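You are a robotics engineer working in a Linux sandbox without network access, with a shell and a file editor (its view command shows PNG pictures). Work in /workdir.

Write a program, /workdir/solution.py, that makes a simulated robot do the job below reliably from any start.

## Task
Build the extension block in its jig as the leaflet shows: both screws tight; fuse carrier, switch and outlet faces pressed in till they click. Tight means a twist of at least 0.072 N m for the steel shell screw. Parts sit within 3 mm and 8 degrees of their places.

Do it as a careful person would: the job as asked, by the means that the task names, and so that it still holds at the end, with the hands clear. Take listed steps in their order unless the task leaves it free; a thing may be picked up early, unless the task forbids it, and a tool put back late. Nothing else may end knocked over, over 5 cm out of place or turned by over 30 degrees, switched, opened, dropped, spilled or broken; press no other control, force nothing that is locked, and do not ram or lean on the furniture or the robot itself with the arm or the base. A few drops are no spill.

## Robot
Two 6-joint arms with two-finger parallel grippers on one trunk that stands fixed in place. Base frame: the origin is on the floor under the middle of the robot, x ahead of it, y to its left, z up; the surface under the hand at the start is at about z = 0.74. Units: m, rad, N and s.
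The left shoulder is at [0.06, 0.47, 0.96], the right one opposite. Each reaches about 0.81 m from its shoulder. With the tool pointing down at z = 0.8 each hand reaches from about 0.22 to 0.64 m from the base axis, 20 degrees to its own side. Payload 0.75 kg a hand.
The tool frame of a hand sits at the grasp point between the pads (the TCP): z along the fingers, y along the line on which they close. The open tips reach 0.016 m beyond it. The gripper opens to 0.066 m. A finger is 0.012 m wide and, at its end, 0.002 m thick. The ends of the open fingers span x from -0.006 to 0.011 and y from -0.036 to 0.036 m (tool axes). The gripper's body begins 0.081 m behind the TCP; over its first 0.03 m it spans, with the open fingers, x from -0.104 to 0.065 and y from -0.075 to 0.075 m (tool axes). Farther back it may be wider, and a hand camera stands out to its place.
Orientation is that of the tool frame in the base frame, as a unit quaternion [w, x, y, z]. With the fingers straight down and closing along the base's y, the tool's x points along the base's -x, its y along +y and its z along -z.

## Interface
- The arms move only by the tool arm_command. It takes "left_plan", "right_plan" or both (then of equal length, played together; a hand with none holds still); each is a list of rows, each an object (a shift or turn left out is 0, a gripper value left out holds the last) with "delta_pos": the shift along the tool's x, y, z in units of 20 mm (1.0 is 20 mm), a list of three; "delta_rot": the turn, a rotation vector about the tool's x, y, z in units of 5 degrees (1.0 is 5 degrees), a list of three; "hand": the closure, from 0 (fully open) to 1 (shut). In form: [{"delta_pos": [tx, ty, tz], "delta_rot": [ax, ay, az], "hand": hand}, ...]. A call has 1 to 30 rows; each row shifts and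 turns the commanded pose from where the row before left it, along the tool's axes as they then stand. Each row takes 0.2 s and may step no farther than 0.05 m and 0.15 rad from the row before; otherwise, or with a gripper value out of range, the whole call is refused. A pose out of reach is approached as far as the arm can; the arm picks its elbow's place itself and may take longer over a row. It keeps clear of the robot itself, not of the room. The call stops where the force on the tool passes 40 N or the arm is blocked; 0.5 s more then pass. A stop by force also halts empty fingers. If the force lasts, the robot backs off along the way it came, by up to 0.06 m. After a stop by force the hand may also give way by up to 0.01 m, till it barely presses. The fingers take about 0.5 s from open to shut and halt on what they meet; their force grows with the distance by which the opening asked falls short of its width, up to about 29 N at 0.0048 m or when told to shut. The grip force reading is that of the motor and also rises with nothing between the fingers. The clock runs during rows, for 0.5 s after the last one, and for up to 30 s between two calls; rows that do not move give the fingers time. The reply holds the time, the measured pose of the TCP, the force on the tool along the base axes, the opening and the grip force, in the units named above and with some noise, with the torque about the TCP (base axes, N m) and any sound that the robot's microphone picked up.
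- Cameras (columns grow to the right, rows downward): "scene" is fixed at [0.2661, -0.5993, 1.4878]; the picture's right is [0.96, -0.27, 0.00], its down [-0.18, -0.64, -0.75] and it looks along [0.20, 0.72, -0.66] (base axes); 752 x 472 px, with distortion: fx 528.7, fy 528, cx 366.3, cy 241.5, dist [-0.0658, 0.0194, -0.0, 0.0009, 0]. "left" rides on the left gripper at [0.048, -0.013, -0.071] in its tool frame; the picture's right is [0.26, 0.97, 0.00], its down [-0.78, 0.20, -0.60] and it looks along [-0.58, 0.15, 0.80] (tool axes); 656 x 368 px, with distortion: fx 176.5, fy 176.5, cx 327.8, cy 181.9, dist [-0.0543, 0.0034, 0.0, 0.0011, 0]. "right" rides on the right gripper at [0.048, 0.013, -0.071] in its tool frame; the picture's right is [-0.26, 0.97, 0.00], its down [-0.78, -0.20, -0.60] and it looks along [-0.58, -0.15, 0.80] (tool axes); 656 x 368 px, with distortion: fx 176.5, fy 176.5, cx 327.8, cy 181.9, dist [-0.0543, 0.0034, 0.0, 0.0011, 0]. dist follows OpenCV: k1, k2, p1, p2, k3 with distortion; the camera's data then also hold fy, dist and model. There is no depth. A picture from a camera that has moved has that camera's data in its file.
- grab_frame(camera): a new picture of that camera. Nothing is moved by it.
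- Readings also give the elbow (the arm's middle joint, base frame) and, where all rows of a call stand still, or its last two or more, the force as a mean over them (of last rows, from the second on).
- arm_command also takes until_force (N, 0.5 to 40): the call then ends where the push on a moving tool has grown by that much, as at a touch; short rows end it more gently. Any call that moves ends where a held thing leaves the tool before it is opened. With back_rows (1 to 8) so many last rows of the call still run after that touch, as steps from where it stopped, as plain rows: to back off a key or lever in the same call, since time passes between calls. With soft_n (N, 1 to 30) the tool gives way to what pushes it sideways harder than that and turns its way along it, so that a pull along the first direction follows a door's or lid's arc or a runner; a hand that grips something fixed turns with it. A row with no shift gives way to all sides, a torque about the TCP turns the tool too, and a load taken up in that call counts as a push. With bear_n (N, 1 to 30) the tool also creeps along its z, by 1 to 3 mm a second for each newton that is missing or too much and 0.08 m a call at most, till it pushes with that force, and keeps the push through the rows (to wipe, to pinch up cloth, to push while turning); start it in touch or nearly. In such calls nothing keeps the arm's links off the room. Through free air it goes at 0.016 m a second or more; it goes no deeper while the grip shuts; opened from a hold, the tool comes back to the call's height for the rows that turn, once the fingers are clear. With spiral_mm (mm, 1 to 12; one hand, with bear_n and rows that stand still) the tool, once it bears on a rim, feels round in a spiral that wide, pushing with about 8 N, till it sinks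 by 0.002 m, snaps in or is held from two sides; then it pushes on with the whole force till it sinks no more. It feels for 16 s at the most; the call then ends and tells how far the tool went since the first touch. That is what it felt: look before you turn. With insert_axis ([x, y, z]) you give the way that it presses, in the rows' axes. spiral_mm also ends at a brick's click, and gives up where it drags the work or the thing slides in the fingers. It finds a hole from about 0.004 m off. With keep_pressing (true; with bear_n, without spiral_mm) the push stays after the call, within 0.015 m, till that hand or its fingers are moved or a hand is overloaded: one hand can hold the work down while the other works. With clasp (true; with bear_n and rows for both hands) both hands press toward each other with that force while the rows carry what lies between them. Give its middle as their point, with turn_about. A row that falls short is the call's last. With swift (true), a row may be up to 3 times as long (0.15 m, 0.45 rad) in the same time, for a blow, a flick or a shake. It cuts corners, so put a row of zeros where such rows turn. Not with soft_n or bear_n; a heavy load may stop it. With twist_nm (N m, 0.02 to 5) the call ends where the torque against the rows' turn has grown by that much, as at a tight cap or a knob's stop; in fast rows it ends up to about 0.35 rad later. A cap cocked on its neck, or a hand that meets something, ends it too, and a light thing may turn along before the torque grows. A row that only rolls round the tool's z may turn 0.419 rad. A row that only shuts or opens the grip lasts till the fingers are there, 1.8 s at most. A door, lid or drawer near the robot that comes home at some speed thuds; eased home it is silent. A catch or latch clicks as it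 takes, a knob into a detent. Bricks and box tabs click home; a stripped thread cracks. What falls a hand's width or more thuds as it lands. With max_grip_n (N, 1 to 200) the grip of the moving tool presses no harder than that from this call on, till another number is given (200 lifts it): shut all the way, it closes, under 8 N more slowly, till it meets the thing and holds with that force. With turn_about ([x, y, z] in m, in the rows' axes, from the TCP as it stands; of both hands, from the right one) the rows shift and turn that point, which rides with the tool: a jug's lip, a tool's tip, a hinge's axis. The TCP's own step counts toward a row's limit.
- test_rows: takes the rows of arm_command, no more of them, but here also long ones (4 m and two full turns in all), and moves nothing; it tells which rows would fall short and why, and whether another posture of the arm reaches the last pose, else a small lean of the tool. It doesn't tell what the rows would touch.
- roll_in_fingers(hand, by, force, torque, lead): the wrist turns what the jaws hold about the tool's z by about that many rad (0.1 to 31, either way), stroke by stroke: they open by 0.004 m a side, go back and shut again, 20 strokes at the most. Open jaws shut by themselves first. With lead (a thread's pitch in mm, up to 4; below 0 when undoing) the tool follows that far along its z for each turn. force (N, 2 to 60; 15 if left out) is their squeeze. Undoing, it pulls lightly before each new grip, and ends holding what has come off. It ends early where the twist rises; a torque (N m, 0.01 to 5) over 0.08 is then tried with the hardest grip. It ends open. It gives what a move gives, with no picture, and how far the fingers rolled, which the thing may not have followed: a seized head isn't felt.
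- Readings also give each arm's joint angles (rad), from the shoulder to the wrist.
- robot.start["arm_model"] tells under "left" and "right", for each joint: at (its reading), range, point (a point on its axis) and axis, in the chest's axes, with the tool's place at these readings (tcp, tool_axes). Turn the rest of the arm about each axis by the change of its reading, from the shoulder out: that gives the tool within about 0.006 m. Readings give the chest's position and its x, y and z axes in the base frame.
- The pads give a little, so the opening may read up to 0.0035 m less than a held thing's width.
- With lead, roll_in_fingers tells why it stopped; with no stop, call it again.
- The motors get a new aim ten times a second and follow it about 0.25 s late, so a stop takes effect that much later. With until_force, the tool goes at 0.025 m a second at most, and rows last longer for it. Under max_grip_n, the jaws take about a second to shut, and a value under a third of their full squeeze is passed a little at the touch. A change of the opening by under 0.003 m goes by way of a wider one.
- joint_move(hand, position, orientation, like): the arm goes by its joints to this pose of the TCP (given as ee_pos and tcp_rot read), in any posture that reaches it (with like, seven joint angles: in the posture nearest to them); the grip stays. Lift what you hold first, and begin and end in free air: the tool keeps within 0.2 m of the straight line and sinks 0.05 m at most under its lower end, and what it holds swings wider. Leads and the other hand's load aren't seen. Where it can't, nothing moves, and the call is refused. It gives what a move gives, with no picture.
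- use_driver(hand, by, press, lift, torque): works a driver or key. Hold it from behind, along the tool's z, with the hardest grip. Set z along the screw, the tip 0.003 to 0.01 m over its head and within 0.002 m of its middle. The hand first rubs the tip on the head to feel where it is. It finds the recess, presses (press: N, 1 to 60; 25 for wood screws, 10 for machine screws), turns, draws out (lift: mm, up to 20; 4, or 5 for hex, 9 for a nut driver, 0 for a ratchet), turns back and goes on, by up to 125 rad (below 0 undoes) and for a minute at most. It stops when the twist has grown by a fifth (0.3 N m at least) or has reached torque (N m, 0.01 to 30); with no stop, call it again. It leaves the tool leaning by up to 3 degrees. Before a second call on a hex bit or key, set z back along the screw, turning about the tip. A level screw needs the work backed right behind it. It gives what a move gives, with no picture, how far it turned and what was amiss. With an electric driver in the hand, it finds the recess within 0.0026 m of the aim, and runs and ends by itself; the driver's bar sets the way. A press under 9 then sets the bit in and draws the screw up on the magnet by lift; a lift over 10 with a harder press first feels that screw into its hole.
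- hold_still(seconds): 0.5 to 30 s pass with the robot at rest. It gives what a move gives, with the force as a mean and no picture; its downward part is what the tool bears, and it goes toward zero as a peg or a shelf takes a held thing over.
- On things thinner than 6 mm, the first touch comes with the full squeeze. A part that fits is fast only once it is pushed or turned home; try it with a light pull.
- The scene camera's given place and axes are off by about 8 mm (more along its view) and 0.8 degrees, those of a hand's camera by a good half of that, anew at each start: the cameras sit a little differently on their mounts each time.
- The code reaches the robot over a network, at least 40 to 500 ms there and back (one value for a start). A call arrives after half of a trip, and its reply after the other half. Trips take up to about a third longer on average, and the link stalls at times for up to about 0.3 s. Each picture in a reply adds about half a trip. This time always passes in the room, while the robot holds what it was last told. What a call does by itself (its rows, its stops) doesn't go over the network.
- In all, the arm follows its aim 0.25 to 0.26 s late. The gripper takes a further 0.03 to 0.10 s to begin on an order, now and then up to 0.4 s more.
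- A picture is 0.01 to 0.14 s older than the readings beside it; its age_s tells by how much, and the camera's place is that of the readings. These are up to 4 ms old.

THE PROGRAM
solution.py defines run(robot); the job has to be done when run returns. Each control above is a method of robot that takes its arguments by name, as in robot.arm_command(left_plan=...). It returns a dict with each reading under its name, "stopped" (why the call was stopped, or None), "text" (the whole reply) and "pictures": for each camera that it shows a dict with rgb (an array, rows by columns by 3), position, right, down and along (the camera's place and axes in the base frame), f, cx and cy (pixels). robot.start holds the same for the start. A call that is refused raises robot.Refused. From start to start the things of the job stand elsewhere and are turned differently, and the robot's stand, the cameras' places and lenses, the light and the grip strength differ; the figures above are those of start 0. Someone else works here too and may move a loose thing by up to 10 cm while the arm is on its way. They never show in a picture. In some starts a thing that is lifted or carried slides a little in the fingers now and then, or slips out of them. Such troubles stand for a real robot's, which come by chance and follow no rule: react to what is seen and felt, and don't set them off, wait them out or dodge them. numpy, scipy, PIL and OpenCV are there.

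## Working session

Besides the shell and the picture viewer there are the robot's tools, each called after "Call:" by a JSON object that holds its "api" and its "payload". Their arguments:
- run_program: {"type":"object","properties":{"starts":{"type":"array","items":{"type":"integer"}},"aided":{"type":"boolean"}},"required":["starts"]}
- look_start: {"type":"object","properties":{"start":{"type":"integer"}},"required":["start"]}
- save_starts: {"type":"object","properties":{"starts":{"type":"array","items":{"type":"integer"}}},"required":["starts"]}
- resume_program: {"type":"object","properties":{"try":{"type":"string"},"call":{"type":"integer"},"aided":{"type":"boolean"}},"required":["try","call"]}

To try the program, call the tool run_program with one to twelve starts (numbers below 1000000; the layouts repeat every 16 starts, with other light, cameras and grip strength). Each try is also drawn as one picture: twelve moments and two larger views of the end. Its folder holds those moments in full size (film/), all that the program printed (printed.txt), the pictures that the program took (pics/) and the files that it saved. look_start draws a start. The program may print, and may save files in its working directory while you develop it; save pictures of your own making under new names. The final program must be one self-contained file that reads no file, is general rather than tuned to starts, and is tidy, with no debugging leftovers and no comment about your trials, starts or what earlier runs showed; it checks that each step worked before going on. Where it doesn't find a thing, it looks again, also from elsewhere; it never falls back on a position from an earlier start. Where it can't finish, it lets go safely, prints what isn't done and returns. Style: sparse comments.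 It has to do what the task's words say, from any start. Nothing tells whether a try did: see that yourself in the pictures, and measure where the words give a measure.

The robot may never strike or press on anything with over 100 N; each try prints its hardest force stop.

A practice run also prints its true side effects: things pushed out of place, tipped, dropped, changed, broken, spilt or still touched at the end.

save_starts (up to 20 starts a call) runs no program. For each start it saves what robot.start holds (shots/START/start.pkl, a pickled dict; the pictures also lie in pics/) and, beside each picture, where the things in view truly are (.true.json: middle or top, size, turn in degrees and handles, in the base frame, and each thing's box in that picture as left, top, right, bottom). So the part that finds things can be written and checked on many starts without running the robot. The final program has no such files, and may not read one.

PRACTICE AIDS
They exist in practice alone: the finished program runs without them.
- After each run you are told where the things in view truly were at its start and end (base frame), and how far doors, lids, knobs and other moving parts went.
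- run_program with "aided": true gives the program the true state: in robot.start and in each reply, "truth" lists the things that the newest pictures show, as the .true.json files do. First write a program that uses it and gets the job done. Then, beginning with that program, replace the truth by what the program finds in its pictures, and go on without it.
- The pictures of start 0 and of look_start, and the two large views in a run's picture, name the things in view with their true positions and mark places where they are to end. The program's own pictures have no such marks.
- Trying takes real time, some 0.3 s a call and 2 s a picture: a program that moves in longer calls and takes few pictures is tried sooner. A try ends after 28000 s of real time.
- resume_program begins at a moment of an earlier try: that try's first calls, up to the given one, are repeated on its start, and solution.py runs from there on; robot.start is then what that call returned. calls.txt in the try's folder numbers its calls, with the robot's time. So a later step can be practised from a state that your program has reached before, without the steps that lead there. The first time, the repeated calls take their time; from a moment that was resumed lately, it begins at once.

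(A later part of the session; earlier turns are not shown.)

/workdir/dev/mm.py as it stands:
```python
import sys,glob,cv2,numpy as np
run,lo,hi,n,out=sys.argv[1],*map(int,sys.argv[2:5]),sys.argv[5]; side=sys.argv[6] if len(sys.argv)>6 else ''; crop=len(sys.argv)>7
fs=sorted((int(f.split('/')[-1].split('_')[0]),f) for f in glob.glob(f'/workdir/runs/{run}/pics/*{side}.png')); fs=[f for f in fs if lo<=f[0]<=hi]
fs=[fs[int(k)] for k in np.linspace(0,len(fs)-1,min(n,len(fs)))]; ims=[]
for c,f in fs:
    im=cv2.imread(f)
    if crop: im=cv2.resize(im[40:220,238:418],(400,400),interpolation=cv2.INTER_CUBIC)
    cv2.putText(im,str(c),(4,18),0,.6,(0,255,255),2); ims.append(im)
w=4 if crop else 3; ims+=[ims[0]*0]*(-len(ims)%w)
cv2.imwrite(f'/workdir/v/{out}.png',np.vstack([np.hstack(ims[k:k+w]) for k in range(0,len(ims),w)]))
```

View /workdir/v/a.png

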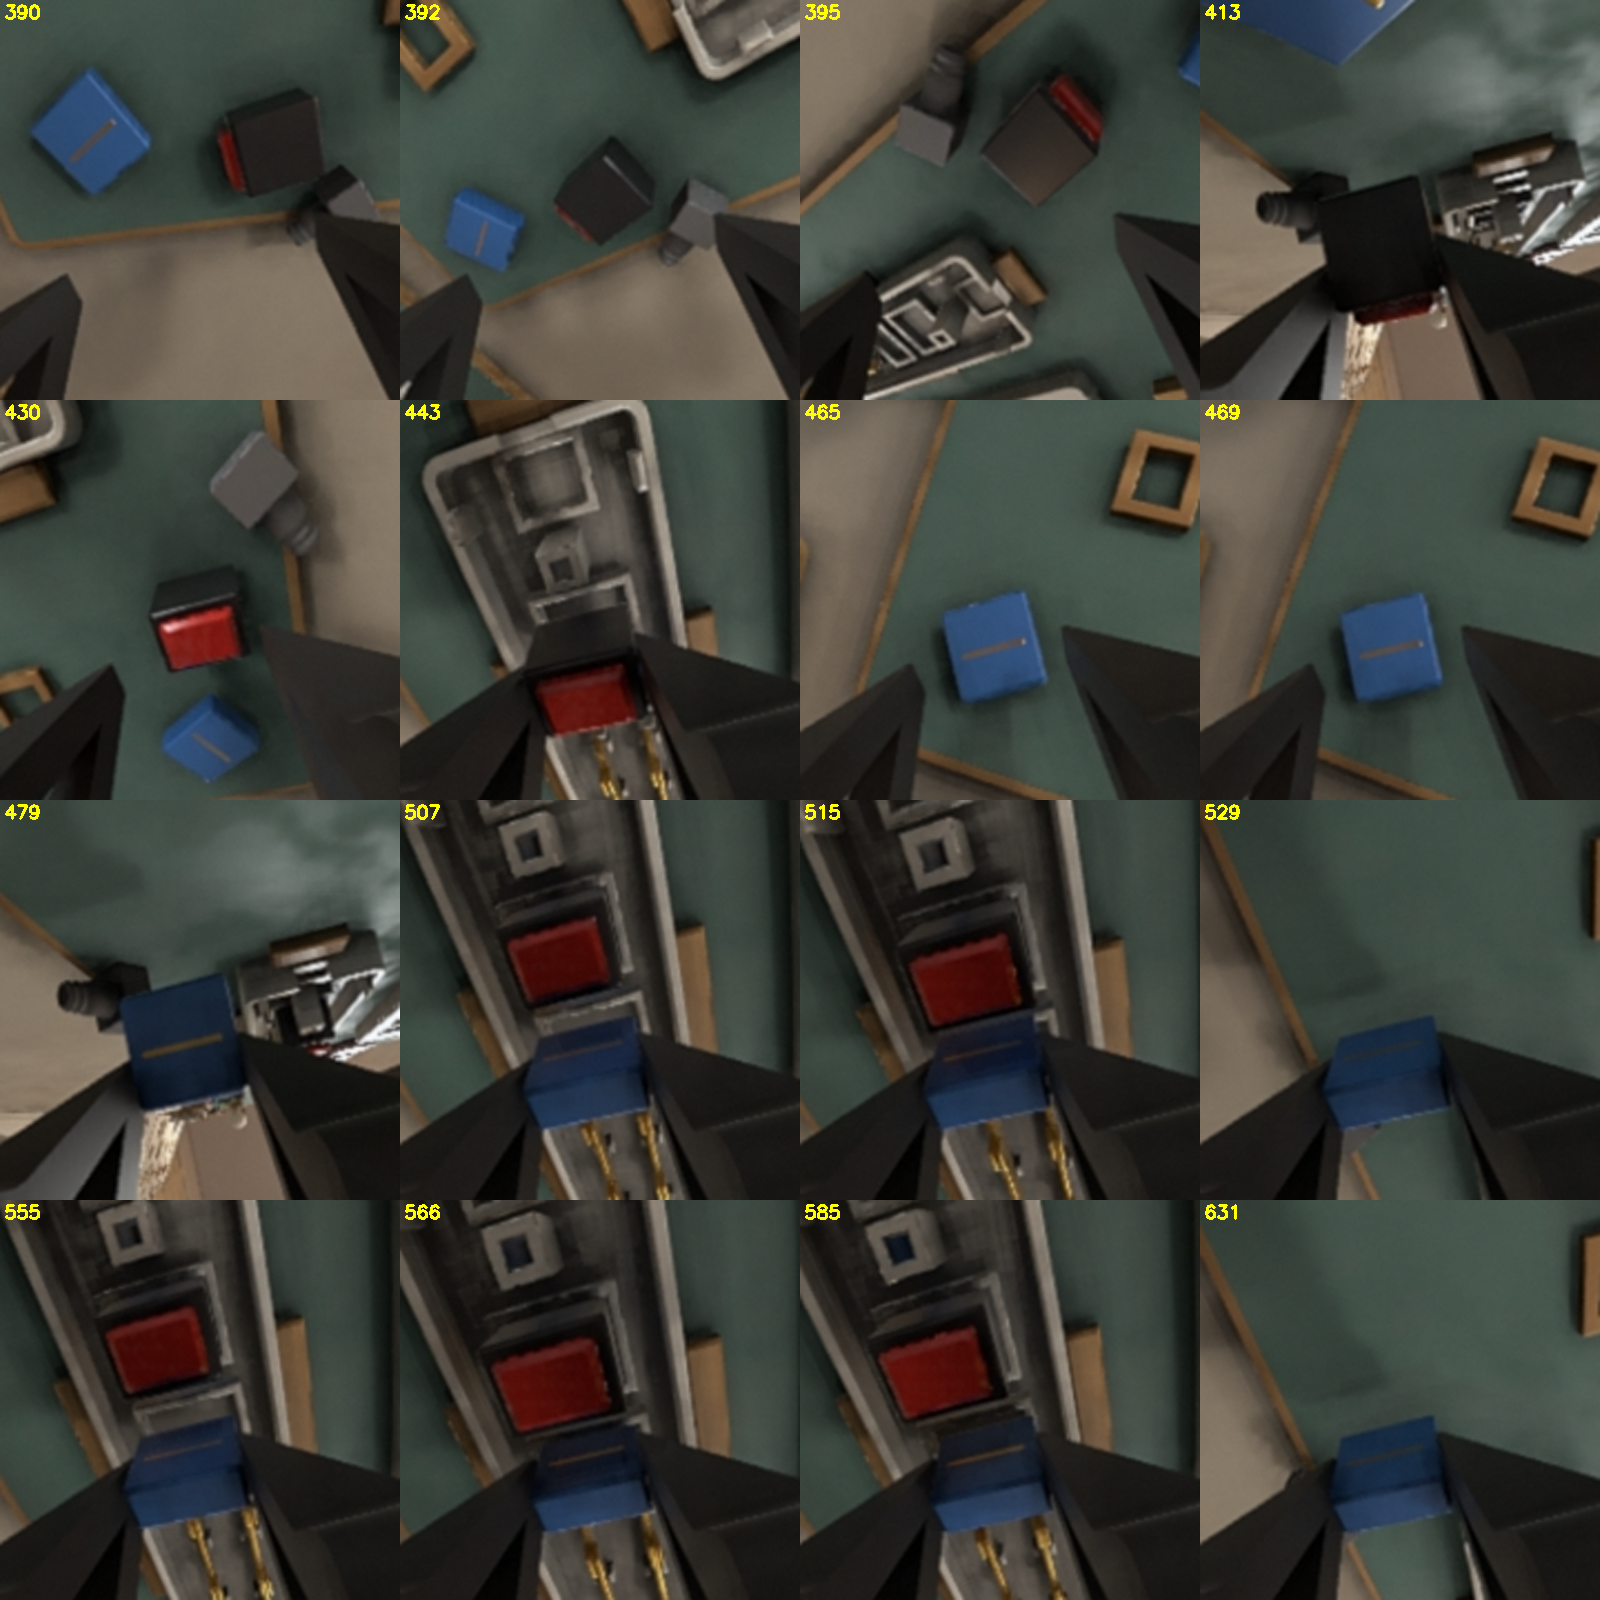

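View /workdir/v/b.png

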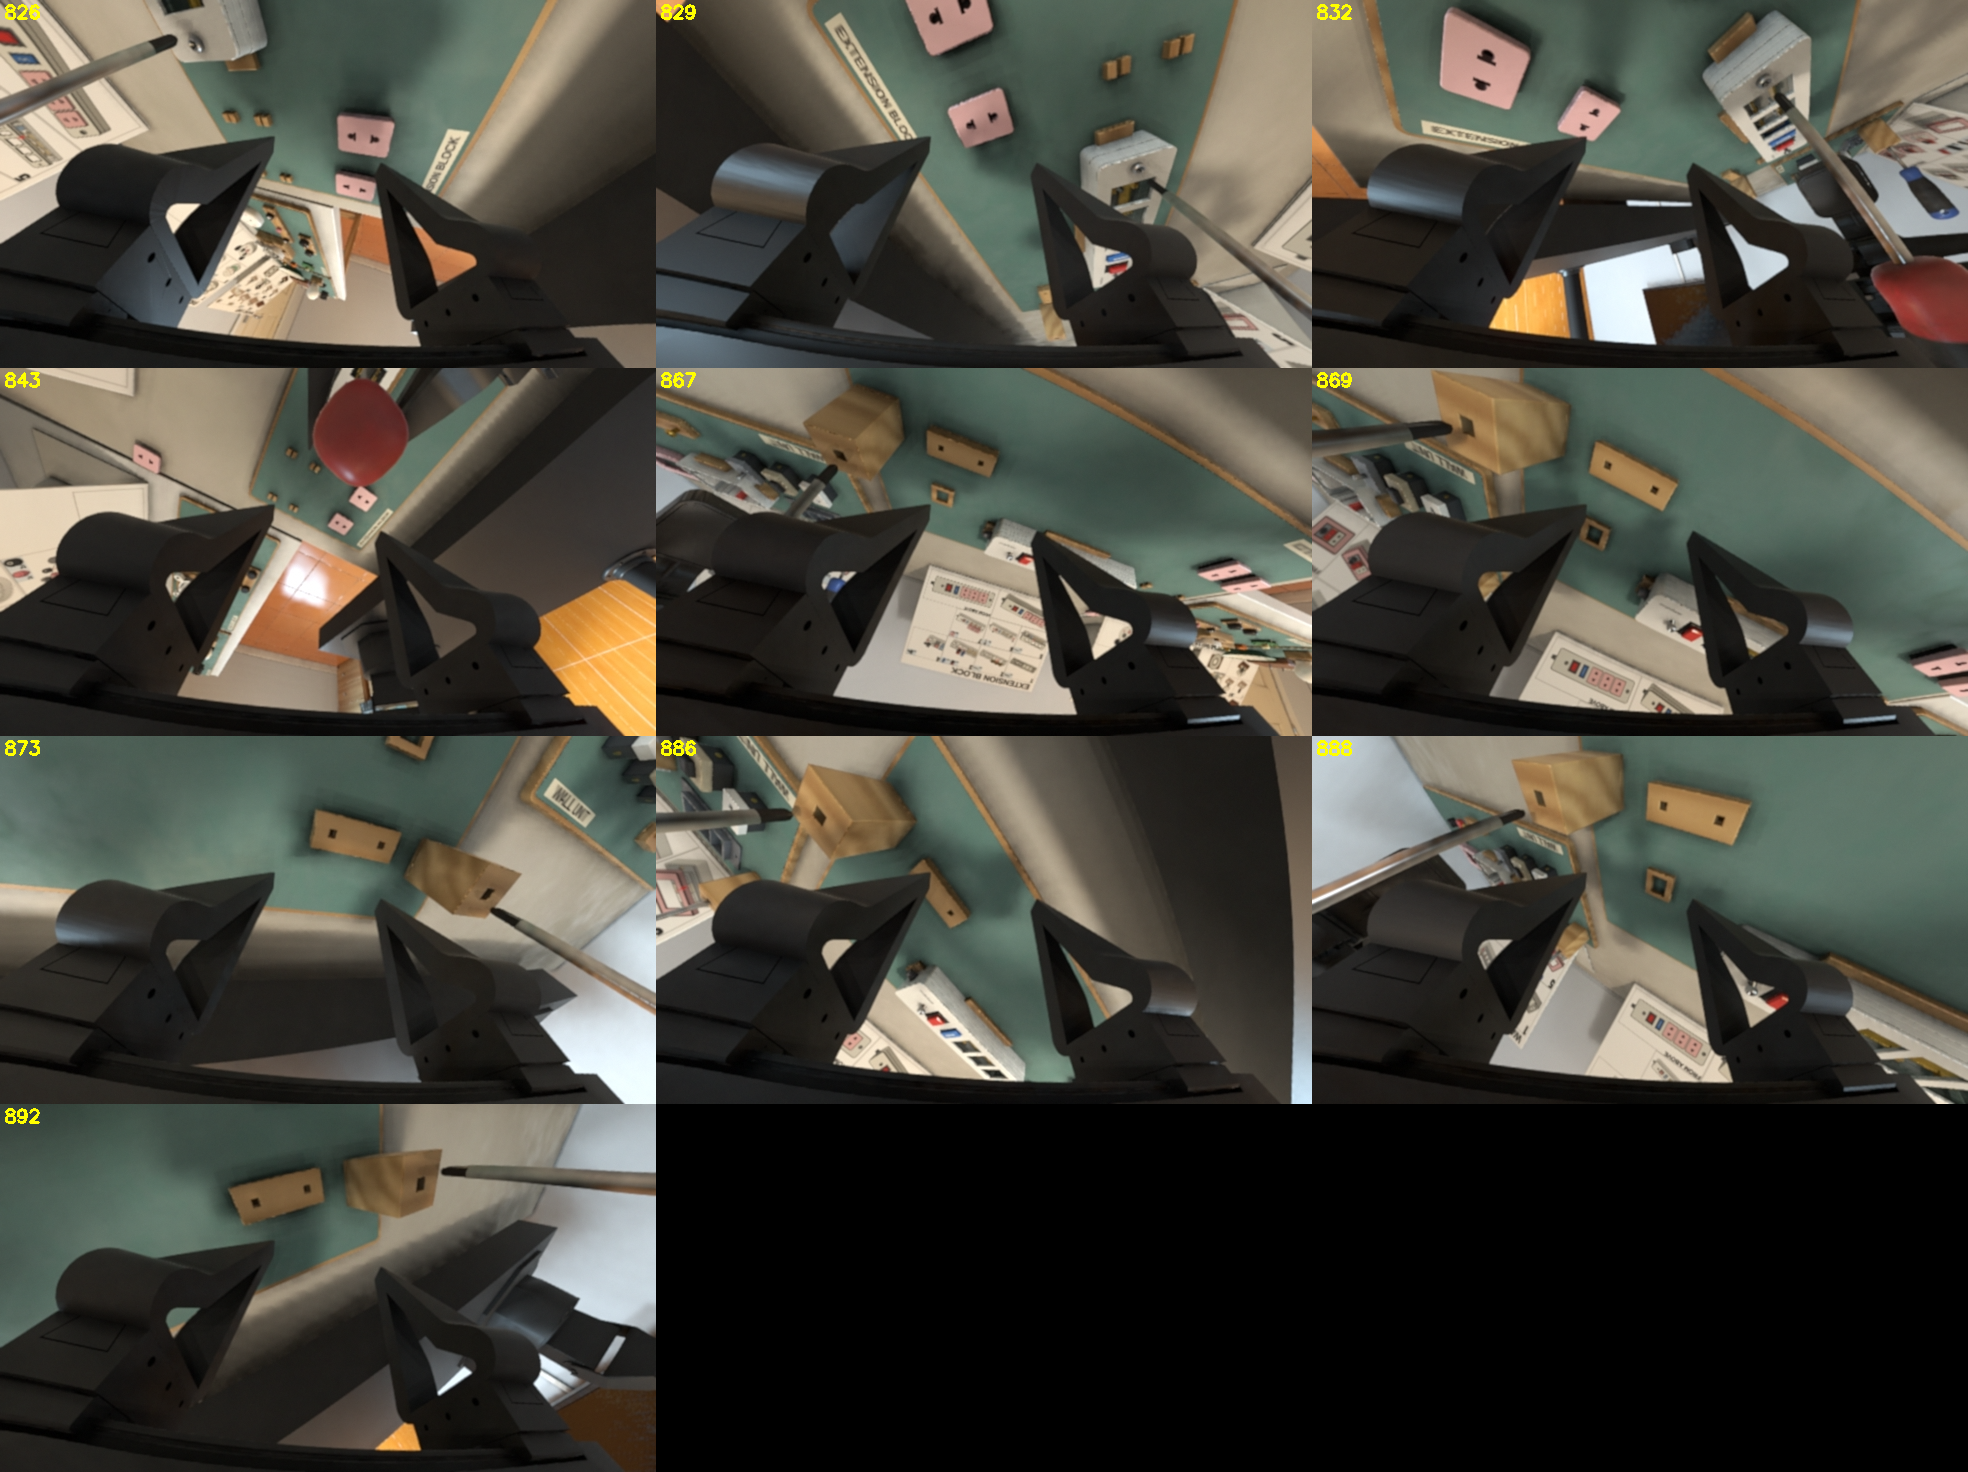

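```bash
cd /workdir; sed -n 1,322p src/55_finding.py
```

```text
# ---------------------------------------------------------------- finding the parts

# Red over green, blue over green and brightness, as logarithms relative to the mat: their means and spreads.
COLOURS = {
    'mat': ((0, 0, 0), (.045, .035, .45)),
    'bench': ((.26, -.02, .35), (.035, .027, .25)),
    'shade': ((.28, -.04, -.45), (.04, .035, .35)),
    'wood': ((.42, -.27, .1), (.08, .07, .4)),
    'white': ((.23, .02, .72), (.035, .027, .17)),
    'grey': ((.21, .07, -.2), (.04, .035, .33)),
    'slate': ((.23, .06, -.65), (.035, .03, .17)),
    'black': ((.17, .03, -1.1), (.09, .08, .3)),
    'red': ((1.2, -.05, -.5), (.3, .1, .5)),
    'blue': ((-.25, .45, -.1), (.17, .1, .5)),
    'pink': ((.44, .06, .45), (.06, .04, .35)),
    'brass': ((.33, -.65, -.6), (.1, .17, .5)),
}


def tints(view):
    logs = cv2.GaussianBlur(np.log(view.rgb + np.float32(8)), (0, 0), .6)
    raw = cv2.transform(logs, np.array([[1, -1, 0], [0, -1, 1], [1 / 3] * 3]))
    few = raw[::3, ::3][view.range[::3, ::3] > 0]
    if view.arm.mat_colour is None:
        view.arm.mat_colour = np.median(few[(few[:, 0] < -.07) & (few[:, 1] < .05)], 0)
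    mat = few[(np.abs(few - view.arm.mat_colour) < (.06, .06, .6)).all(1)]
    return raw - (np.median(mat, 0) if len(mat) > 300 else view.arm.mat_colour)


def speckle(tint):
    """How much each pixel's surroundings are colourless and vary in every direction, as a screw's do."""
    gy, gx = np.gradient(tint[..., 2])
    a, b, c = (cv2.GaussianBlur(product, (0, 0), 1.5) for product in (gx * gx, gx * gy, gy * gy))
    least = np.maximum((a + c) / 2 - np.hypot((a - c) / 2, b), 0)
    return least / (least + .03 ** 2) / (1 + ((tint[..., 0] - .22) / .1) ** 4 + ((tint[..., 1] - .03) / .08) ** 4)


def chance(view, colours):
    """A picture of how likely each pixel has one of the colours, from 0 to 255."""
    if 'mat' not in view.cache:
        tint = tints(view)
        odds = {name: 1 / (1 + cv2.transform((tint - np.float32(mean)) ** 2, np.array([spread]) ** -2.) / 6) ** 4
                for name, (mean, spread) in COLOURS.items()}
        total = sum(odds.values()) + 1e-5
        view.cache.update({name: (255 * part / total).astype(np.uint8) for name, part in odds.items()})
        view.cache['redness'] = np.clip(150 * (tint[..., 0] + .5), 0, 255).astype(np.uint8)
    if colours == ['steel'] and 'steel' not in view.cache:
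        view.cache['steel'] = (255 * speckle(tints(view))).astype(np.uint8)
    return sum(view.cache[name] for name in colours)


def masked(view, solids, behind=False):
    """The view with the given convex solids blanked out, or only what lies behind them."""
    view = copy.copy(view)
    view.range = view.range.copy()
    for points in solids:
        offset = points - view.T[:3, 3]
        if (offset @ view.T[:3, 2] > .33 * norm(offset)).any():
            hull, cover = cv2.convexHull(view.project(points).round().astype(np.int32)), np.zeros(view.range.shape, np.uint8)
            cv2.polylines(cv2.fillConvexPoly(cover, hull, 1), [hull], True, 1, 3)
            np.minimum(view.range, np.int16(behind * norm(offset.mean(0)[:2]) / MM), view.range, where=cover > 0)
    return view


def presence(kind, views, points):
    """How well the views agree that each point (an array of rows and columns) has the kind's colour."""
    total, weight = 0, 2.5
    for view in views:
        uv = view.project(points)
        near = view.sees(points, uv) * .32 / norm(points - view.T[:3, 3]) ** 2
        total = total + near * sample(chance(view, kind.colours), uv, cv2.INTER_LINEAR) / 255
        weight = weight + near
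    return total / weight


def peaks(kind, image, cell):
    """Where a map of the kind's colour looks like the kind seen from above."""
    if kind is not UPPER:
        return cv2.GaussianBlur(image, (0, 0), .15 * kind.size / cell)
    best = 0
    for yaw in np.arange(0, 360, 6) * DEG:
        kernel = np.zeros((65, 65))
        for points, sign in (kind.inner, 1), (kind.outer, -1):
            index = (points @ rot(Z * yaw).T / cell).round().astype(int) + 32
            np.add.at(kernel, (index[:, 1], index[:, 0]), sign / len(points))
        best = np.maximum(best, cv2.filter2D(cv2.GaussianBlur(image, (0, 0), .8), -1, kernel))
    return best


def agreement(kind, T, views):
    """How much more of the kind's colour lies within its outline than around it; likewise the redness of its patches."""
    sums = np.zeros((4, 2))
    for view in views:
        ray = unit(apply(T, kind.middle) - view.T[:3, 3])
        u = unit(np.cross(ray, T[:3, np.argmax(kind.high - kind.low)] + 1e-3))
        axes = np.array([u, np.cross(ray, u)])
        flat = (kind.outer @ T[:3, :3].T) @ axes.T
        grid = np.stack(np.meshgrid(*np.linspace(flat.min(0), flat.max(0), 36).T), -1).reshape(-1, 2)
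        points = apply(T, kind.middle) + grid @ axes
        points = points[view.sees(points)]
        if len(points) < 30:
            continue
        origin = apply(inv(T), view.T[:3, 3])
        rays = unit(apply(inv(T), points) - origin)
        depth = kind.shape.cast(origin, rays)[0]
        uv, weight = view.project(points)[None], norm(origin) ** -2
        groups = [(depth < 9, depth == 9, kind.colours)]
        if kind.patches:
            hits = (origin + rays * depth[:, None]) / MM
            on = np.any([((hits > patch.min(0)) & (hits < patch.max(0))).all(1) for patch in kind.patches], 0)
            groups.append((on, ~on & (depth < 9), ['redness']))
        for k, (inside, outside, colours) in enumerate(groups):
            values = sample(chance(view, colours), uv, cv2.INTER_LINEAR)[0] / 255
            sums[2 * k:2 * k + 2] += [[weight * values[where].sum(), weight * where.sum()] for where in (inside, outside)]
    means = sums[:, 0] / (sums[:, 1] + 1e-9)
    return means[0] - means[1], np.clip((means[2] - means[3]) / kind.contrast, -.3, 1)


def best_of(fits):
    return max(fits, key=lambda found: found.worth, default=None)


def flat_poses(kind):
    if kind is SCREW:
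        return [np.eye(3), rot(Y * 81.5 * DEG), rot(Y * np.pi)]
    sides = [rot(X * np.pi / 2), rot(Y * np.pi / 2)] + [rot(-X * np.pi / 2), rot(-Y * np.pi / 2)] * (kind is SLEEVE)
    return [np.eye(3), rot(X * np.pi)] + sides[:{FACE: 0, UPPER: 0, STRIP: 1}.get(kind, 4)]


class Finder(Survey):
    def __init__(self, robot):
        super().__init__(robot)
        self.parts = []

    def resting(self, kind, R, spots):
        """The heights of a part's middle at which it touches the board or the bench."""
        rims = np.vstack([fill(*zip(solid.min(0), solid.max(0)), 14 if kind.size < .1 else 30) for solid in
                          kind.shape.solids]) * MM if kind is not SCREW else kind.shape.corners
        points = (rims - kind.middle) @ np.swapaxes(R, -1, -2) + (spots * [1, 1, 0])[..., None, :]
        ground = self.jig[2, 3] - BOARD_THICKNESS * MM * (inside_board(apply(inv(self.jig), points)) < .0025)
        return (ground - points[..., 2]).max(-1)

    def guesses(self, kind, views, spot, loose):
        """Poses near the spot that fill the space of the kind's colour, found by random climbing."""
        cell = np.clip(kind.size / 50, .0015, .004)
        reach = .62 * kind.size + .014
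        low = np.r_[spot[:2] - reach, self.jig[2, 3] - .013]
        shape = (np.array([2 * reach, 2 * reach, .08 if loose else .058]) / cell).astype(int)
        cells = low + cell * np.moveaxis(np.indices(shape), 0, -1)
        volume = presence(kind, views, cells.reshape(shape[0], -1, 3)).reshape(shape)
        probes = np.vstack([kind.inner, kind.outer])
        weights = np.r_[np.full(len(kind.inner), 1 / len(kind.inner)), np.full(len(kind.outer), -1 / len(kind.outer))]

        def rate(R, p):
            rest = self.resting(kind, R, p)
            p[..., 2] = np.maximum(p[..., 2], rest) if loose else rest
            index = np.clip((probes @ np.swapaxes(R, -1, -2) + (p - low)[..., None, :]) / cell + .5, 0, shape - 1)
            return volume[tuple(np.moveaxis(index.astype(int), -1, 0))] @ weights

        def turns(vectors):
            return Rotation.from_rotvec(vectors.reshape(-1, 3)).as_matrix().reshape(*vectors.shape, 3)

        flats = flat_poses(kind)
        tips = flats + [np.eye(3)] * 2 + flats[1:] * loose
        sector = np.tile(np.arange(4), len(tips))
        tilting = np.repeat(np.arange(len(tips)) >= len(flats), 4)
        lean = np.c_[tilting, tilting, 0 * tilting][:, None] * min(.45, .025 / kind.size)
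        size = (len(sector), 70, 3)
        R = (turns(RANDOM.normal(size=size) * lean)
             @ turns(Z * (sector[:, None, None] + RANDOM.random(size)[..., :1]) * np.pi / 2) @ np.repeat(tips, 4, 0)[:, None])
        p = spot + RANDOM.normal(size=size) * (.003 + .06 * kind.size)
        for scale in np.geomspace(1, .1, 10):
            score = rate(R, p)
            pick = np.arange(len(R)), score.argmax(1)
            R, p, score = R[pick], p[pick], score[pick]
            noise = RANDOM.normal(size=(2, len(R), 24, 3)) * scale * (np.arange(24) > 0)[:, None]
            found = sorted(zip(score, tilting, R, p), key=lambda entry: .03 * entry[1] - entry[0])
            R = turns(noise[0] * (lean * .5 + Z * min(.35, .03 / kind.size))) @ R[:, None]
            p = p[:, None] + noise[1] * (.003 + .03 * kind.size)
        poses = []
        for score, tilted, R, p in found:
            T = pose(R, p - R @ kind.middle)
            if score > max(.7 * found[0][0], .05) and not any(
                    norm(gap(T, other @ twin)[3:]) < .25 and flat != tilted for other, flat in poses for twin in kind.twins):
                poses.append((T, not tilted))
        return poses[:8]

    def weigh(self, kind, T, flat, views, spread=None):
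        """Fits a guess to the edges and rates it."""
        spread = spread or ((3, 3, .6, .3, .3, 8) if flat else (3, 3, 2, 8, 8, 8))
        found = fit([kind.shape], T, views, spread, (3, 2, 1.5), pivot=kind.middle)
        found.colour, patch = agreement(kind, found.T, views)
        found.flat = flat
        found.worth = (found.score + .7 * found.colour + .3 * patch + .02 * np.round(found.T[2, 2])
                       + (.15 * flat - 2.5 * max(.3 - found.colour, 0) if kind is SCREW else .1 * flat))
        return found

    def flat_guesses(self, kind, views, spot):
        """For each way of lying flat near the spot, the poses whose edges match best."""
        for tip in flat_poses(kind):
            options = []
            for yaw in np.arange(0, 360 / (len(kind.twins) if abs(tip[2, 2]) > .9 else 1), min(15, .6 / kind.size)) * DEG:
                R, middles = rot(Z * yaw) @ tip, spot + lattice((9, 9, 0), 1.5)
                middles[:, 2] = self.resting(kind, R, middles)
                T = pose(R, spot - R @ kind.middle)
                match = edge_match(kind.shape, T, views, middles - spot, 1.2)
                options.append((match.max(), shifted(T, middles[match.argmax()] - spot)))
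            options.sort(key=lambda option: -option[0])
            yield from [T for _, T in options[:3]]

    def leaning_guesses(self, kind, T):
        centre = apply(T, kind.middle)
        for angle, way in itertools.product((15, 32), np.arange(0, 360, 45) * DEG):
            R = rot(level(way) * angle * DEG) @ T[:3, :3]
            yield pose(R, np.r_[centre[:2], max(centre[2], self.resting(kind, R, centre))] - R @ kind.middle)

    def identify(self, kind, views, spot, loose=False, misses=()):
        """The best pose for a part of the kind near the spot, or None; poses at which a grip has failed count less."""
        points = spot + lattice([kind.size * .4 / MM] * 2 + [0], kind.size * .4 / MM)
        sights = [view.sees(points).mean() ** 2 / norm(view.T[:3, 3] - spot) for view in views]
        views = [views[k] for k in np.argsort(sights)[::-1] if sights[k] > .1][:7]
        if len(views) < 2:
            return None

        def rate(T, flat):
            found = self.weigh(kind, T, flat, views if kind is SCREW else views[:4])
            found.worth -= .08 * sum(norm(apply(found.T, kind.middle) - miss) < .005 for miss in misses)
            return found

        best = best_of([rate(T, flat) for T, flat in self.guesses(kind, views, spot, loose)])
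        if best and .35 < best.worth < 1.25 and kind is not UPPER:
            centre = apply(best.T, kind.middle)
            best = best_of([best] + [rate(T, True) for T in self.flat_guesses(kind, views[:3], centre)])
            propped = loose or abs(inside_board(apply(inv(self.jig), centre))) < kind.size / 2
            for _ in range(2):
                if propped and best.worth < 1.12 and kind is not SCREW:
                    best = best_of([best] + [rate(T, False) for T in self.leaning_guesses(kind, best.T)])
        if best and self.walls().distances(apply(best.T, kind.middle[None])).min() > .004 + .1 * kind.size:
            return best

    def walls(self, parts=()):
        return Obstacles([b for b in self.furniture() if b.name in ('leaflet', 'neighbour')] + [p.block() for p in parts]
                         + [block(self.home, (-770, BENCH_END), (-400, 400), (-12, 40))])

    def screened(self, kind, views, others, spot=None):
        """The views without what could be taken for the kind, unless it lies under the spot."""
        solids = [solid for part in others for solid in part.solids() if part.kind is kind or kind in (SLEEVE, SCREW)]
        if kind in (UPPER, SLEEVE, SCREW):
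            solids += [apply(self.jig, solid * MM) for solid in (slab(220, 56, 6, 0, 18), box(-100, 0, 10, 10, 0, 27),
                                                                 box(79, 0, 10, 10, 0, 27))]
        solids += [apply(self.jig, LABEL * MM)] * (kind is SCREW)
        if spot is not None:
            solids = [solid for solid in solids if not ((solid.min(0) < spot) & (spot < solid.max(0)))[:2].all()]
        tall = [apply(frame, solid * MM) for frame, x, y in ((self.jig, 237, -107), (self.home, 334, 24))
                for solid in (box(x, y, 30, 30, 0, 58), box(x, y, 32, 32, 108, 208))]
        views = [masked(masked(view, solids), tall, True) for view in views]
        for view in views:
            view.board = inv(self.jig)
        return views

    def detect(self, kind, views, others, count, loose=False, margin=-12):
        """The likeliest parts of a kind in the views, the best first."""
        cell = 2 if kind is SCREW else 4
        xs, ys = (np.arange(low - margin, high + margin, cell) for low, high in AREA)
        ground = apply(self.home, np.stack([*np.meshgrid(xs, ys), np.zeros((len(ys), len(xs)))], -1) * MM)
        ground[..., 2] -= BOARD_THICKNESS * MM * (inside_board(apply(inv(self.jig), ground)) < 0)
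        views, found = self.screened(kind, views, others), []
        heights = {SCREW: (.004, .017), UPPER: (.011, .022)}.get(kind, (.012,)) + (.025, .034) * loose
        layers = [peaks(kind, presence(kind, views, ground + Z * h), cell * MM) for h in heights]
        score, layer = np.max(layers, 0), np.argmax(layers, 0)
        walls = self.walls(others)
        for _ in range(count + 10):
            peak = np.unravel_index(score.argmax(), score.shape)
            spot = ground[peak] + Z * heights[layer[peak]]
            if score[peak] < .05 or sum(f.worth > kind.sure for f in found) >= count or len(found) > count + 3:
                break
            score[norm(ground - ground[peak]) < .008 + .25 * kind.size] = 0
            best = self.identify(kind, views, spot, loose) if walls.distances(spot[None]).min() > -.002 else None
            if best:
                found.append(best)
            if best and best.worth > kind.sure - .25:
                views = [masked(view, Part(kind, best.T).solids()) for view in views]
                score[norm((ground - apply(best.T, kind.middle))[..., :2]) < .5 * kind.size] = 0
        return sorted(found, key=lambda f: -f.worth)

    def shell(self):
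        return CLOSED if any(part.kind is UPPER and part.seat is not None for part in self.parts) else LOWER

    def look(self, arm, exact=False, again=False):
        """A close picture, in which the board, or the shell alone, tells where the hand truly is."""
        view = arm.look()
        if arm.part:
            arm.part.T = view.tool @ inv(arm.part.grip)
        clear = [masked(view, [solid for part in self.parts if part.kind is not UPPER or part.seat is None
                               for solid in part.solids()])]
        shell, pivot, T = self.shell(), apply(inv(self.jig), apply(view.tool, .02 * Z)), self.jig
        exact = exact and len(shell.edges(T, clear[0]).points) > 150
        if not (exact and again):
            T = fit([MAT_SHAPE], T, clear, (2, 2, 1.2, .25, .25, .25), (8, 5), pivot=pivot).T
            found = fit([MAT_SHAPE, shell], T, clear, (1.5, 1.5, 1, .2, .2, .2), (4, 3, 2), pivot=pivot)
            T = found.T
        if exact:
            shifts = lattice((2, 2, 1) if again else (6, 6, 2), 1)
            T = shifted(T, shifts[(edge_match(shell, T, clear, shifts, 1., 200) - (norm(shifts) / .04) ** 2).argmax()])
            found = fit([shell], T, clear, (2, 2, 2, .6, .6, .6), (3, 2, 1.5, 1.5, 1.2), pivot=pivot)
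            T = found.T
        arm.correct(wrap(inverse(arm.side, self.jig @ inv(T) @ view.tool) - view.read_q))
        before = view.tool  #D
        arm.locate(view)
        note('   look', found.score, int(found.count), (gap(before, view.tool) * 1e3).round(1))  #D
        picture(view, [(MAT_SHAPE, self.jig), (shell, self.jig)], 'look')  #D
        return view

    def others(self, part):
        return [other for other in self.parts if other is not part]

    def inspect(self, spot, reach, distances):
        """Pictures of a spot's surroundings from three sides."""
        arm = self.nearest_arm(spot)
        points = np.r_[spot[:2], self.jig[2, 3] + .008] + lattice((reach, reach, 0), reach / 2)
        return [self.look(arm) for _ in self.tour(arm, points, 3, distances, .03)]
```

```bash
cd /workdir; grep -hE "   down " -B1 runs/031_start{39,43,47,32}/log.txt | grep -v "^--" | cut -c1-120 | head -50; python3 dev/mm.py 032_start105 59 147 12 b right
```

```text
[685 1251s c54] set [-0.1, 0.5, -6.0, -0.6] drv [239. -98.] z51 t2
[686 1252s c54]   down [-0.8  1.9 -6.5 11.7  3.9 -3.9] drv [239. -98.] z51 t3
[704 1297s c56] set [-1.0, -1.3, -4.7, 0.1] drv [238. -99.] z54 t2
[705 1298s c56]   down [ 1.6  1.5 -7.   9.7 -3.2 -0.1] drv [238. -98.] z52 t2
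[721 1334s c57] set [0.3, 0.1, -4.4, -0.3] drv [239. -98.] z53 t2
[722 1336s c57]   down [ 0.   2.2 -5.8 11.9  2.7 -2.2] drv [239. -98.] z51 t2
[740 1378s c58] set [0.1, 0.8, -5.3, -0.9] drv [239. -99.] z52 t3
[741 1379s c58]   down [-0.6  1.4 -6.5 15.4  4.8  3.2] drv [240. -99.] z51 t3
[758 1422s c60] set [0.2, 1.2, -6.4, -0.8] drv [239. -99.] z51 t3
[759 1422s c60]   down [ -0.7  -0.5 -12.3   0.7   1.6  -1. ] drv [240. -99.] z46 t3
[760 1425s c60]   down [ -0.7  -0.6 -48.9  -1.4   2.9  -3.3] drv [239. -99.] z9 t3
[1077 2030s c73] set [-0.1, 0.6, -5.5, -0.1] drv [219. -93.] z32 t11
[1078 2031s c73]   down [  3.1   0.6 -12.9  -0.8  -4.1  -2.4] drv [218. -90.] z25 t11
[1079 2033s c73]   down [ 10.9  -0.9 -42.4   0.1 -23.6  -5.4] drv [220. -86.] z-4 t11
[876 1662s c55] set [-0.4, 0.8, -4.9, 0.1] drv [ 239. -100.] z54 t3
[877 1663s c55]   down [-0.7  1.5 -7.1  8.1  4.3  0.9] drv [ 239. -100.] z51 t3
[895 1711s c56] set [-0.1, -0.1, -5.7, -1.3] drv [ 240. -100.] z51 t3
[896 1712s c56]   down [ -2.3   1.7 -12.5   7.9   3.2   4.7] drv [ 239. -102.] z45 t3
[897 1715s c57]   down [ -1.1   1.5 -49.4   1.6  -4.3   2.7] drv [ 239. -101.] z7 t3
[1055 2053s c61] set [-0.5, 1.1, -4.0, 0.3] drv [240. -98.] z52 t3
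[1056 2054s c61]   down [ 1.1  1.6 -5.3  8.  -8.9  6.2] drv [240. -98.] z51 t3
[1075 2101s c62] set [-0.9, -0.1, -5.6, -0.2] drv [240. -97.] z52 t3
[1076 2102s c62]   down [-0.2  0.6 -6.7  4.5 -4.9  0.5] drv [240. -98.] z51 t4
[1093 2147s c63] set [-0.6, 0.1, -5.4, 0.0] drv [240. -98.] z52 t3
[1094 2148s c63]   down [ 0.   0.8 -6.7  2.8 -1.4  0.4] drv [240. -98.] z51 t3
[1132 2242s c67] set [-0.8, -0.6, -4.7, 0.1] drv [240. -99.] z53 t3
[1133 2243s c67]   down [ -1.   -0.4 -12.2  -0.3   1.1   1.7] drv [240. -99.] z46 t3
[1134 2246s c67]   down [ -0.9  -1.  -50.   -4.3   3.2   3.9] drv [240. -98.] z8 t3
[730 1241s c56] set [0.5, 0.2, -4.9, -1.3] drv [ 239. -101.] z53 t3
[731 1242s c56]   down [ 0.3  1.5 -5.9 14.4  0.3  0.8] drv [ 240. -100.] z51 t3
[750 1290s c58] set [0.2, 0.1, -4.5, 0.0] drv [ 240. -101.] z53 t2
[751 1290s c58]   down [  1.2   0.7 -11.9   0.9  -2.3  -4. ] drv [239. -99.] z45 t2
[752 1293s c58]   down [  6.6   6.2 -45.6  18.6 -24.6  -5.7] drv [238. -99.] z13 t1
[899 1589s c62] set [-0.7, 1.3, -4.2, -0.4] drv [240. -95.] z54 t2
[900 1590s c62]   down [ 0.6  1.1 -6.7 -1.3 -2.9 -3.7] drv [240. -96.] z52 t2
[921 1641s c64] set [0.8, -0.2, -4.6, 0.1] drv [241. -96.] z54 t2
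[922 1642s c64]   down [ 0.4 -1.  -7.3 -2.1 -2.1  2.5] drv [241. -97.] z51 t2
[923 1645s c64]   down [  5.3   3.  -46.7   7.7 -15.   -0.2] drv [240. -95.] z13 t0
[759 1352s c65] set [0.3, 1.4, -4.6, 1.0] drv [243. -96.] z53 t3
[760 1353s c65]   down [-1.3  1.6 -6.1  8.   6.4  3.6] drv [243. -95.] z51 t3
[776 1392s c66] set [0.2, -1.3, -6.3, 0.0] drv [242. -95.] z52 t2
[777 1393s c66]   down [  0.7   0.8 -12.8   4.8  -0.6  -0.8] drv [242. -94.] z45 t2
[778 1396s c66]   down [  0.7   0.4 -50.1   3.    1.4  -2.2] drv [242. -94.] z8 t2
[940 1726s c70] set [0.8, -0.5, -5.6, -0.2] drv [242. -93.] z51 t2
[941 1728s c70]   down [ 2.1 -1.2 -5.8 -0.1 -7.8 -2.6] drv [242. -92.] z51 t1
[959 1764s c71] set [0.0, -0.8, -5.4, -0.4] drv [243. -93.] z52 t2
[960 1765s c71]   down [ 1.5  0.8 -5.8  1.8 -4.4 -6.6] drv [242. -93.] z52 t1
[979 1810s c73] set [0.6, 0.1, -5.5, -0.3] drv [243. -94.] z51 t2
[980 1811s c73]   down [  1.2  -1.7 -12.6  -2.4  -5.3  -5.1] drv [244. -93.] z44 t2
[981 1813s c73]   down [  0.3  -0.7 -48.8  -2.2  -0.7  -6.8] drv [243. -94.] z8 t2
```

View /workdir/v/b.png

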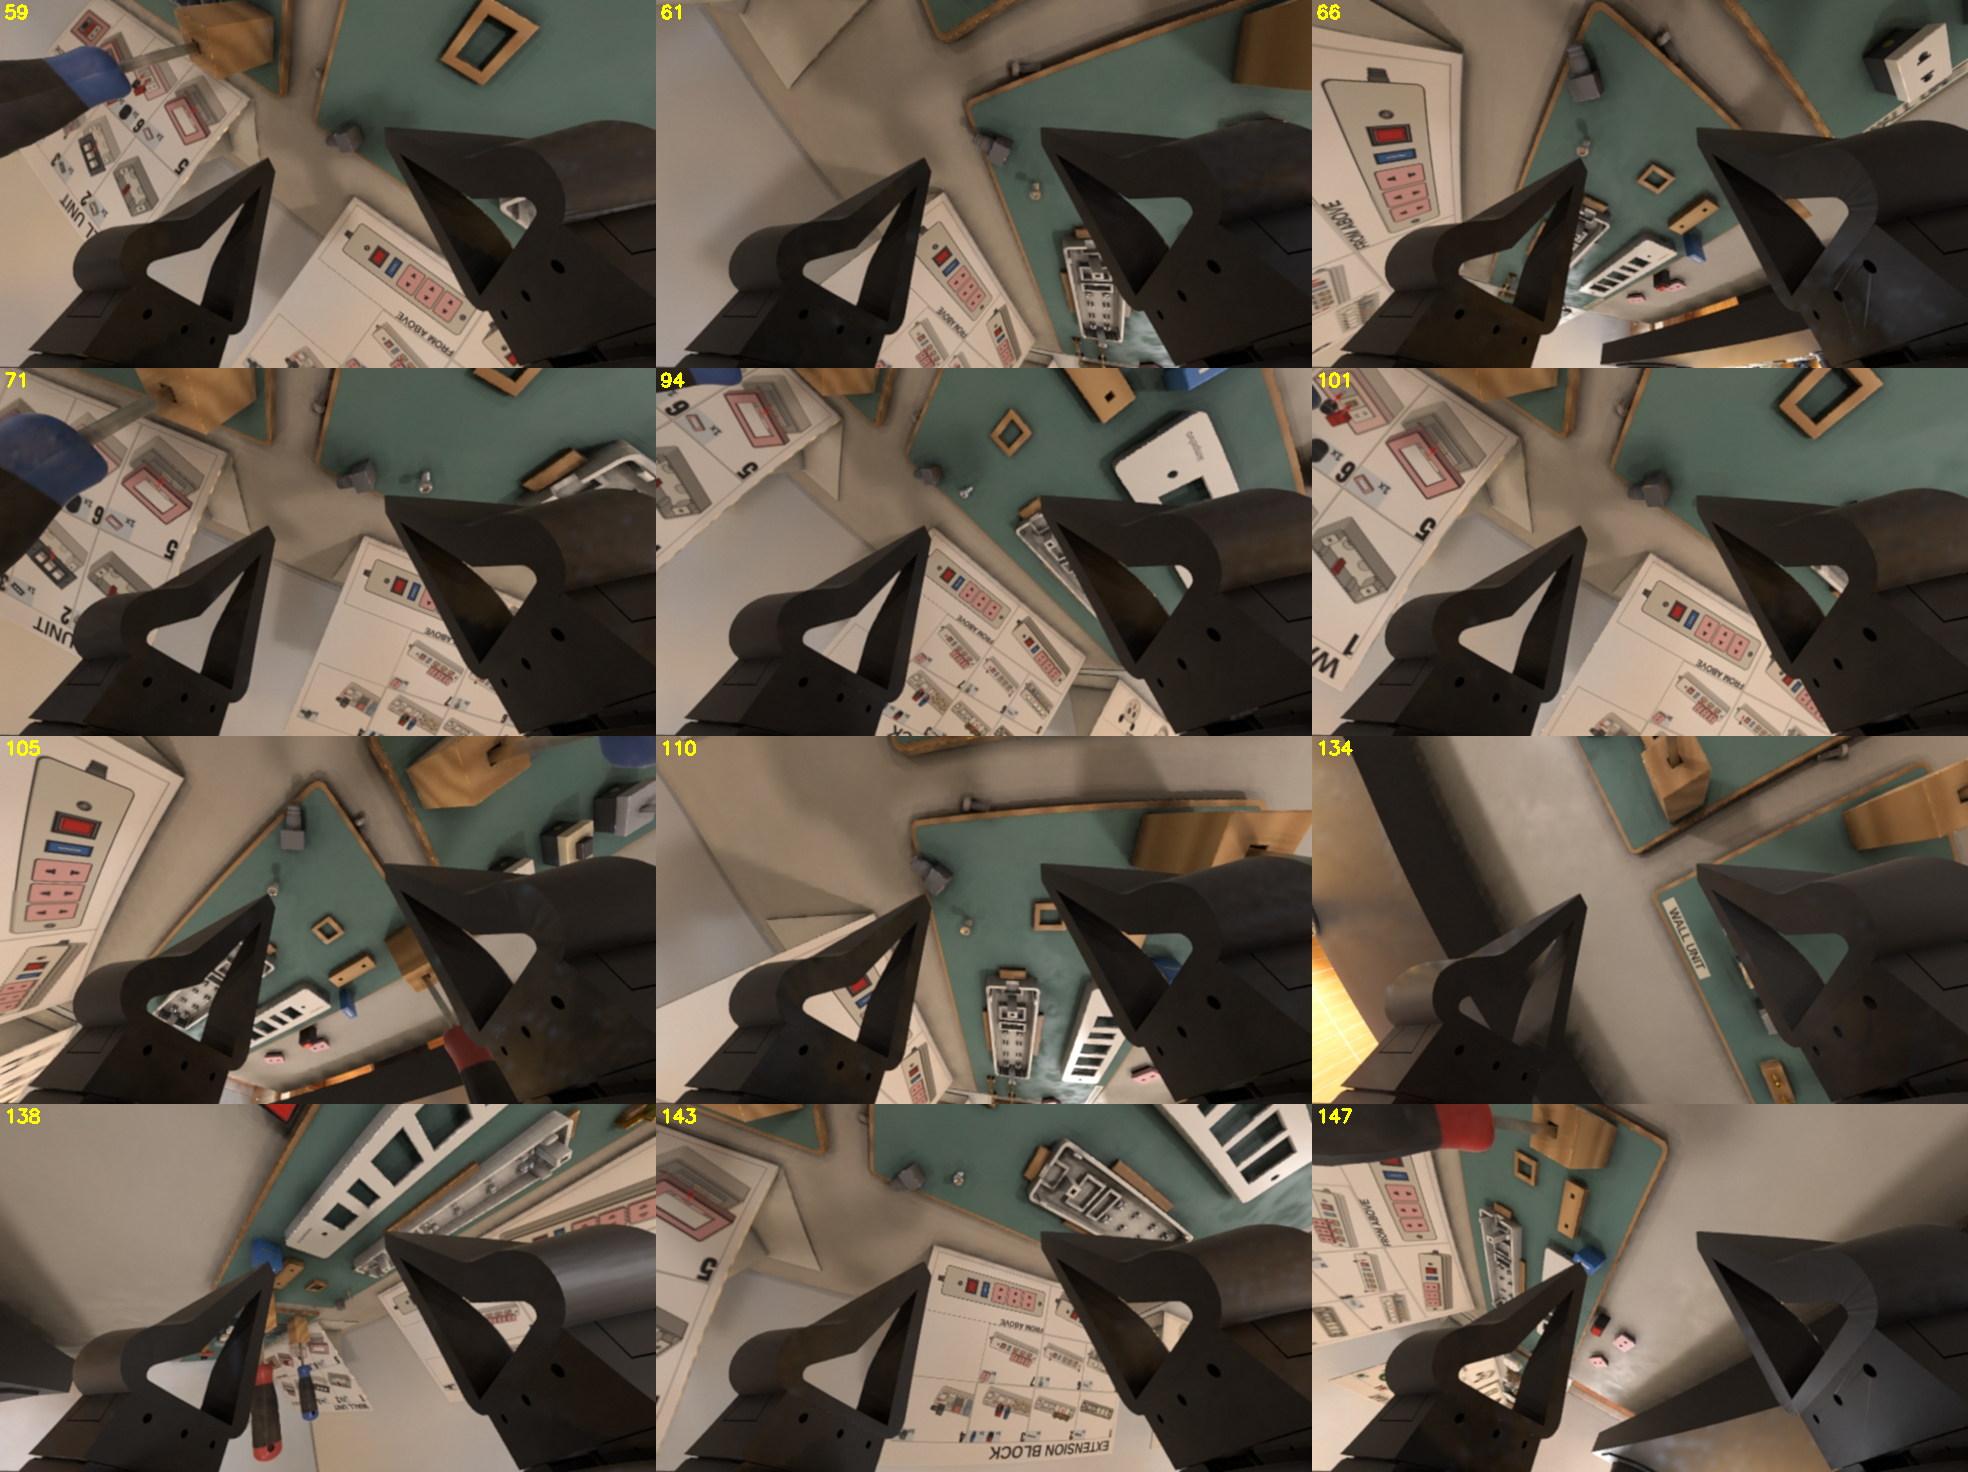

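```bash
cd /workdir; ls src dev | head -100; wc -l src/*.py solution.py; cmp solution.py dev/final_C.py && echo same; nproc
```

```text
dev:
C25.pkl
S7_0.pkl
S7_11.pkl
S7_2.pkl
S7_3.pkl
S7_7.pkl
S7_9.pkl
S8_0.pkl
S8_11.pkl
S8_2.pkl
S8_3.pkl
S8_9.pkl
V1.pkl
V_005_start13.pkl
V_005_start14.pkl
V_005_start2.pkl
V_006_start9.pkl
__pycache__
a1.py
a2.py
a3.py
a4.py
a5.py
a6.py
a7.py
a8.py
a9.py
aid.py
aimlog.py
ba.py
build.py
c1.py
c2.py
c3.py
c4.py
cam.py
cl.py
crop.py
cs.py
d1.py
d2.py
d4.py
d5.py
d6.py
d7.py
d8.py
data
dbg.py
dry.py
dryall.sh
e1.py
e2.py
e3.py
e4.py
e5.py
e6.py
e7.py
e8.py
e9.py
ed.py
exp1.py
exp10.py
exp2.py
exp3.py
exp30.py
exp31.py
exp32.py
exp33.py
exp34.py
exp35.py
exp36.py
exp4.py
exp5.py
exp6.py
exp7.py
exp8.py
exp9.py
f1.py
f2.py
f3.py
f4.py
final_C.py
fitlib.py
g1.py
g2.py
g3.py
g4.py
g5.py
g6.py
h1.py
h2.py
h3.py
h4.py
h5.py
h6.py
h7.py
h8.py
h9.py
j1.py
   166 src/00_geometry.py
   156 src/10_shapes.py
   105 src/15_parts.py
   217 src/20_vision.py
    74 src/30_room.py
   277 src/40_arm.py
   210 src/50_survey.py
   394 src/55_finding.py
   326 src/60_handling.py
   135 src/70_board.py
   314 src/80_assembly.py
   117 src/85_screws.py
   247 src/87_driver.py
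    56 src/90_job.py
  2725 solution.py
  5519 total
same
2
```

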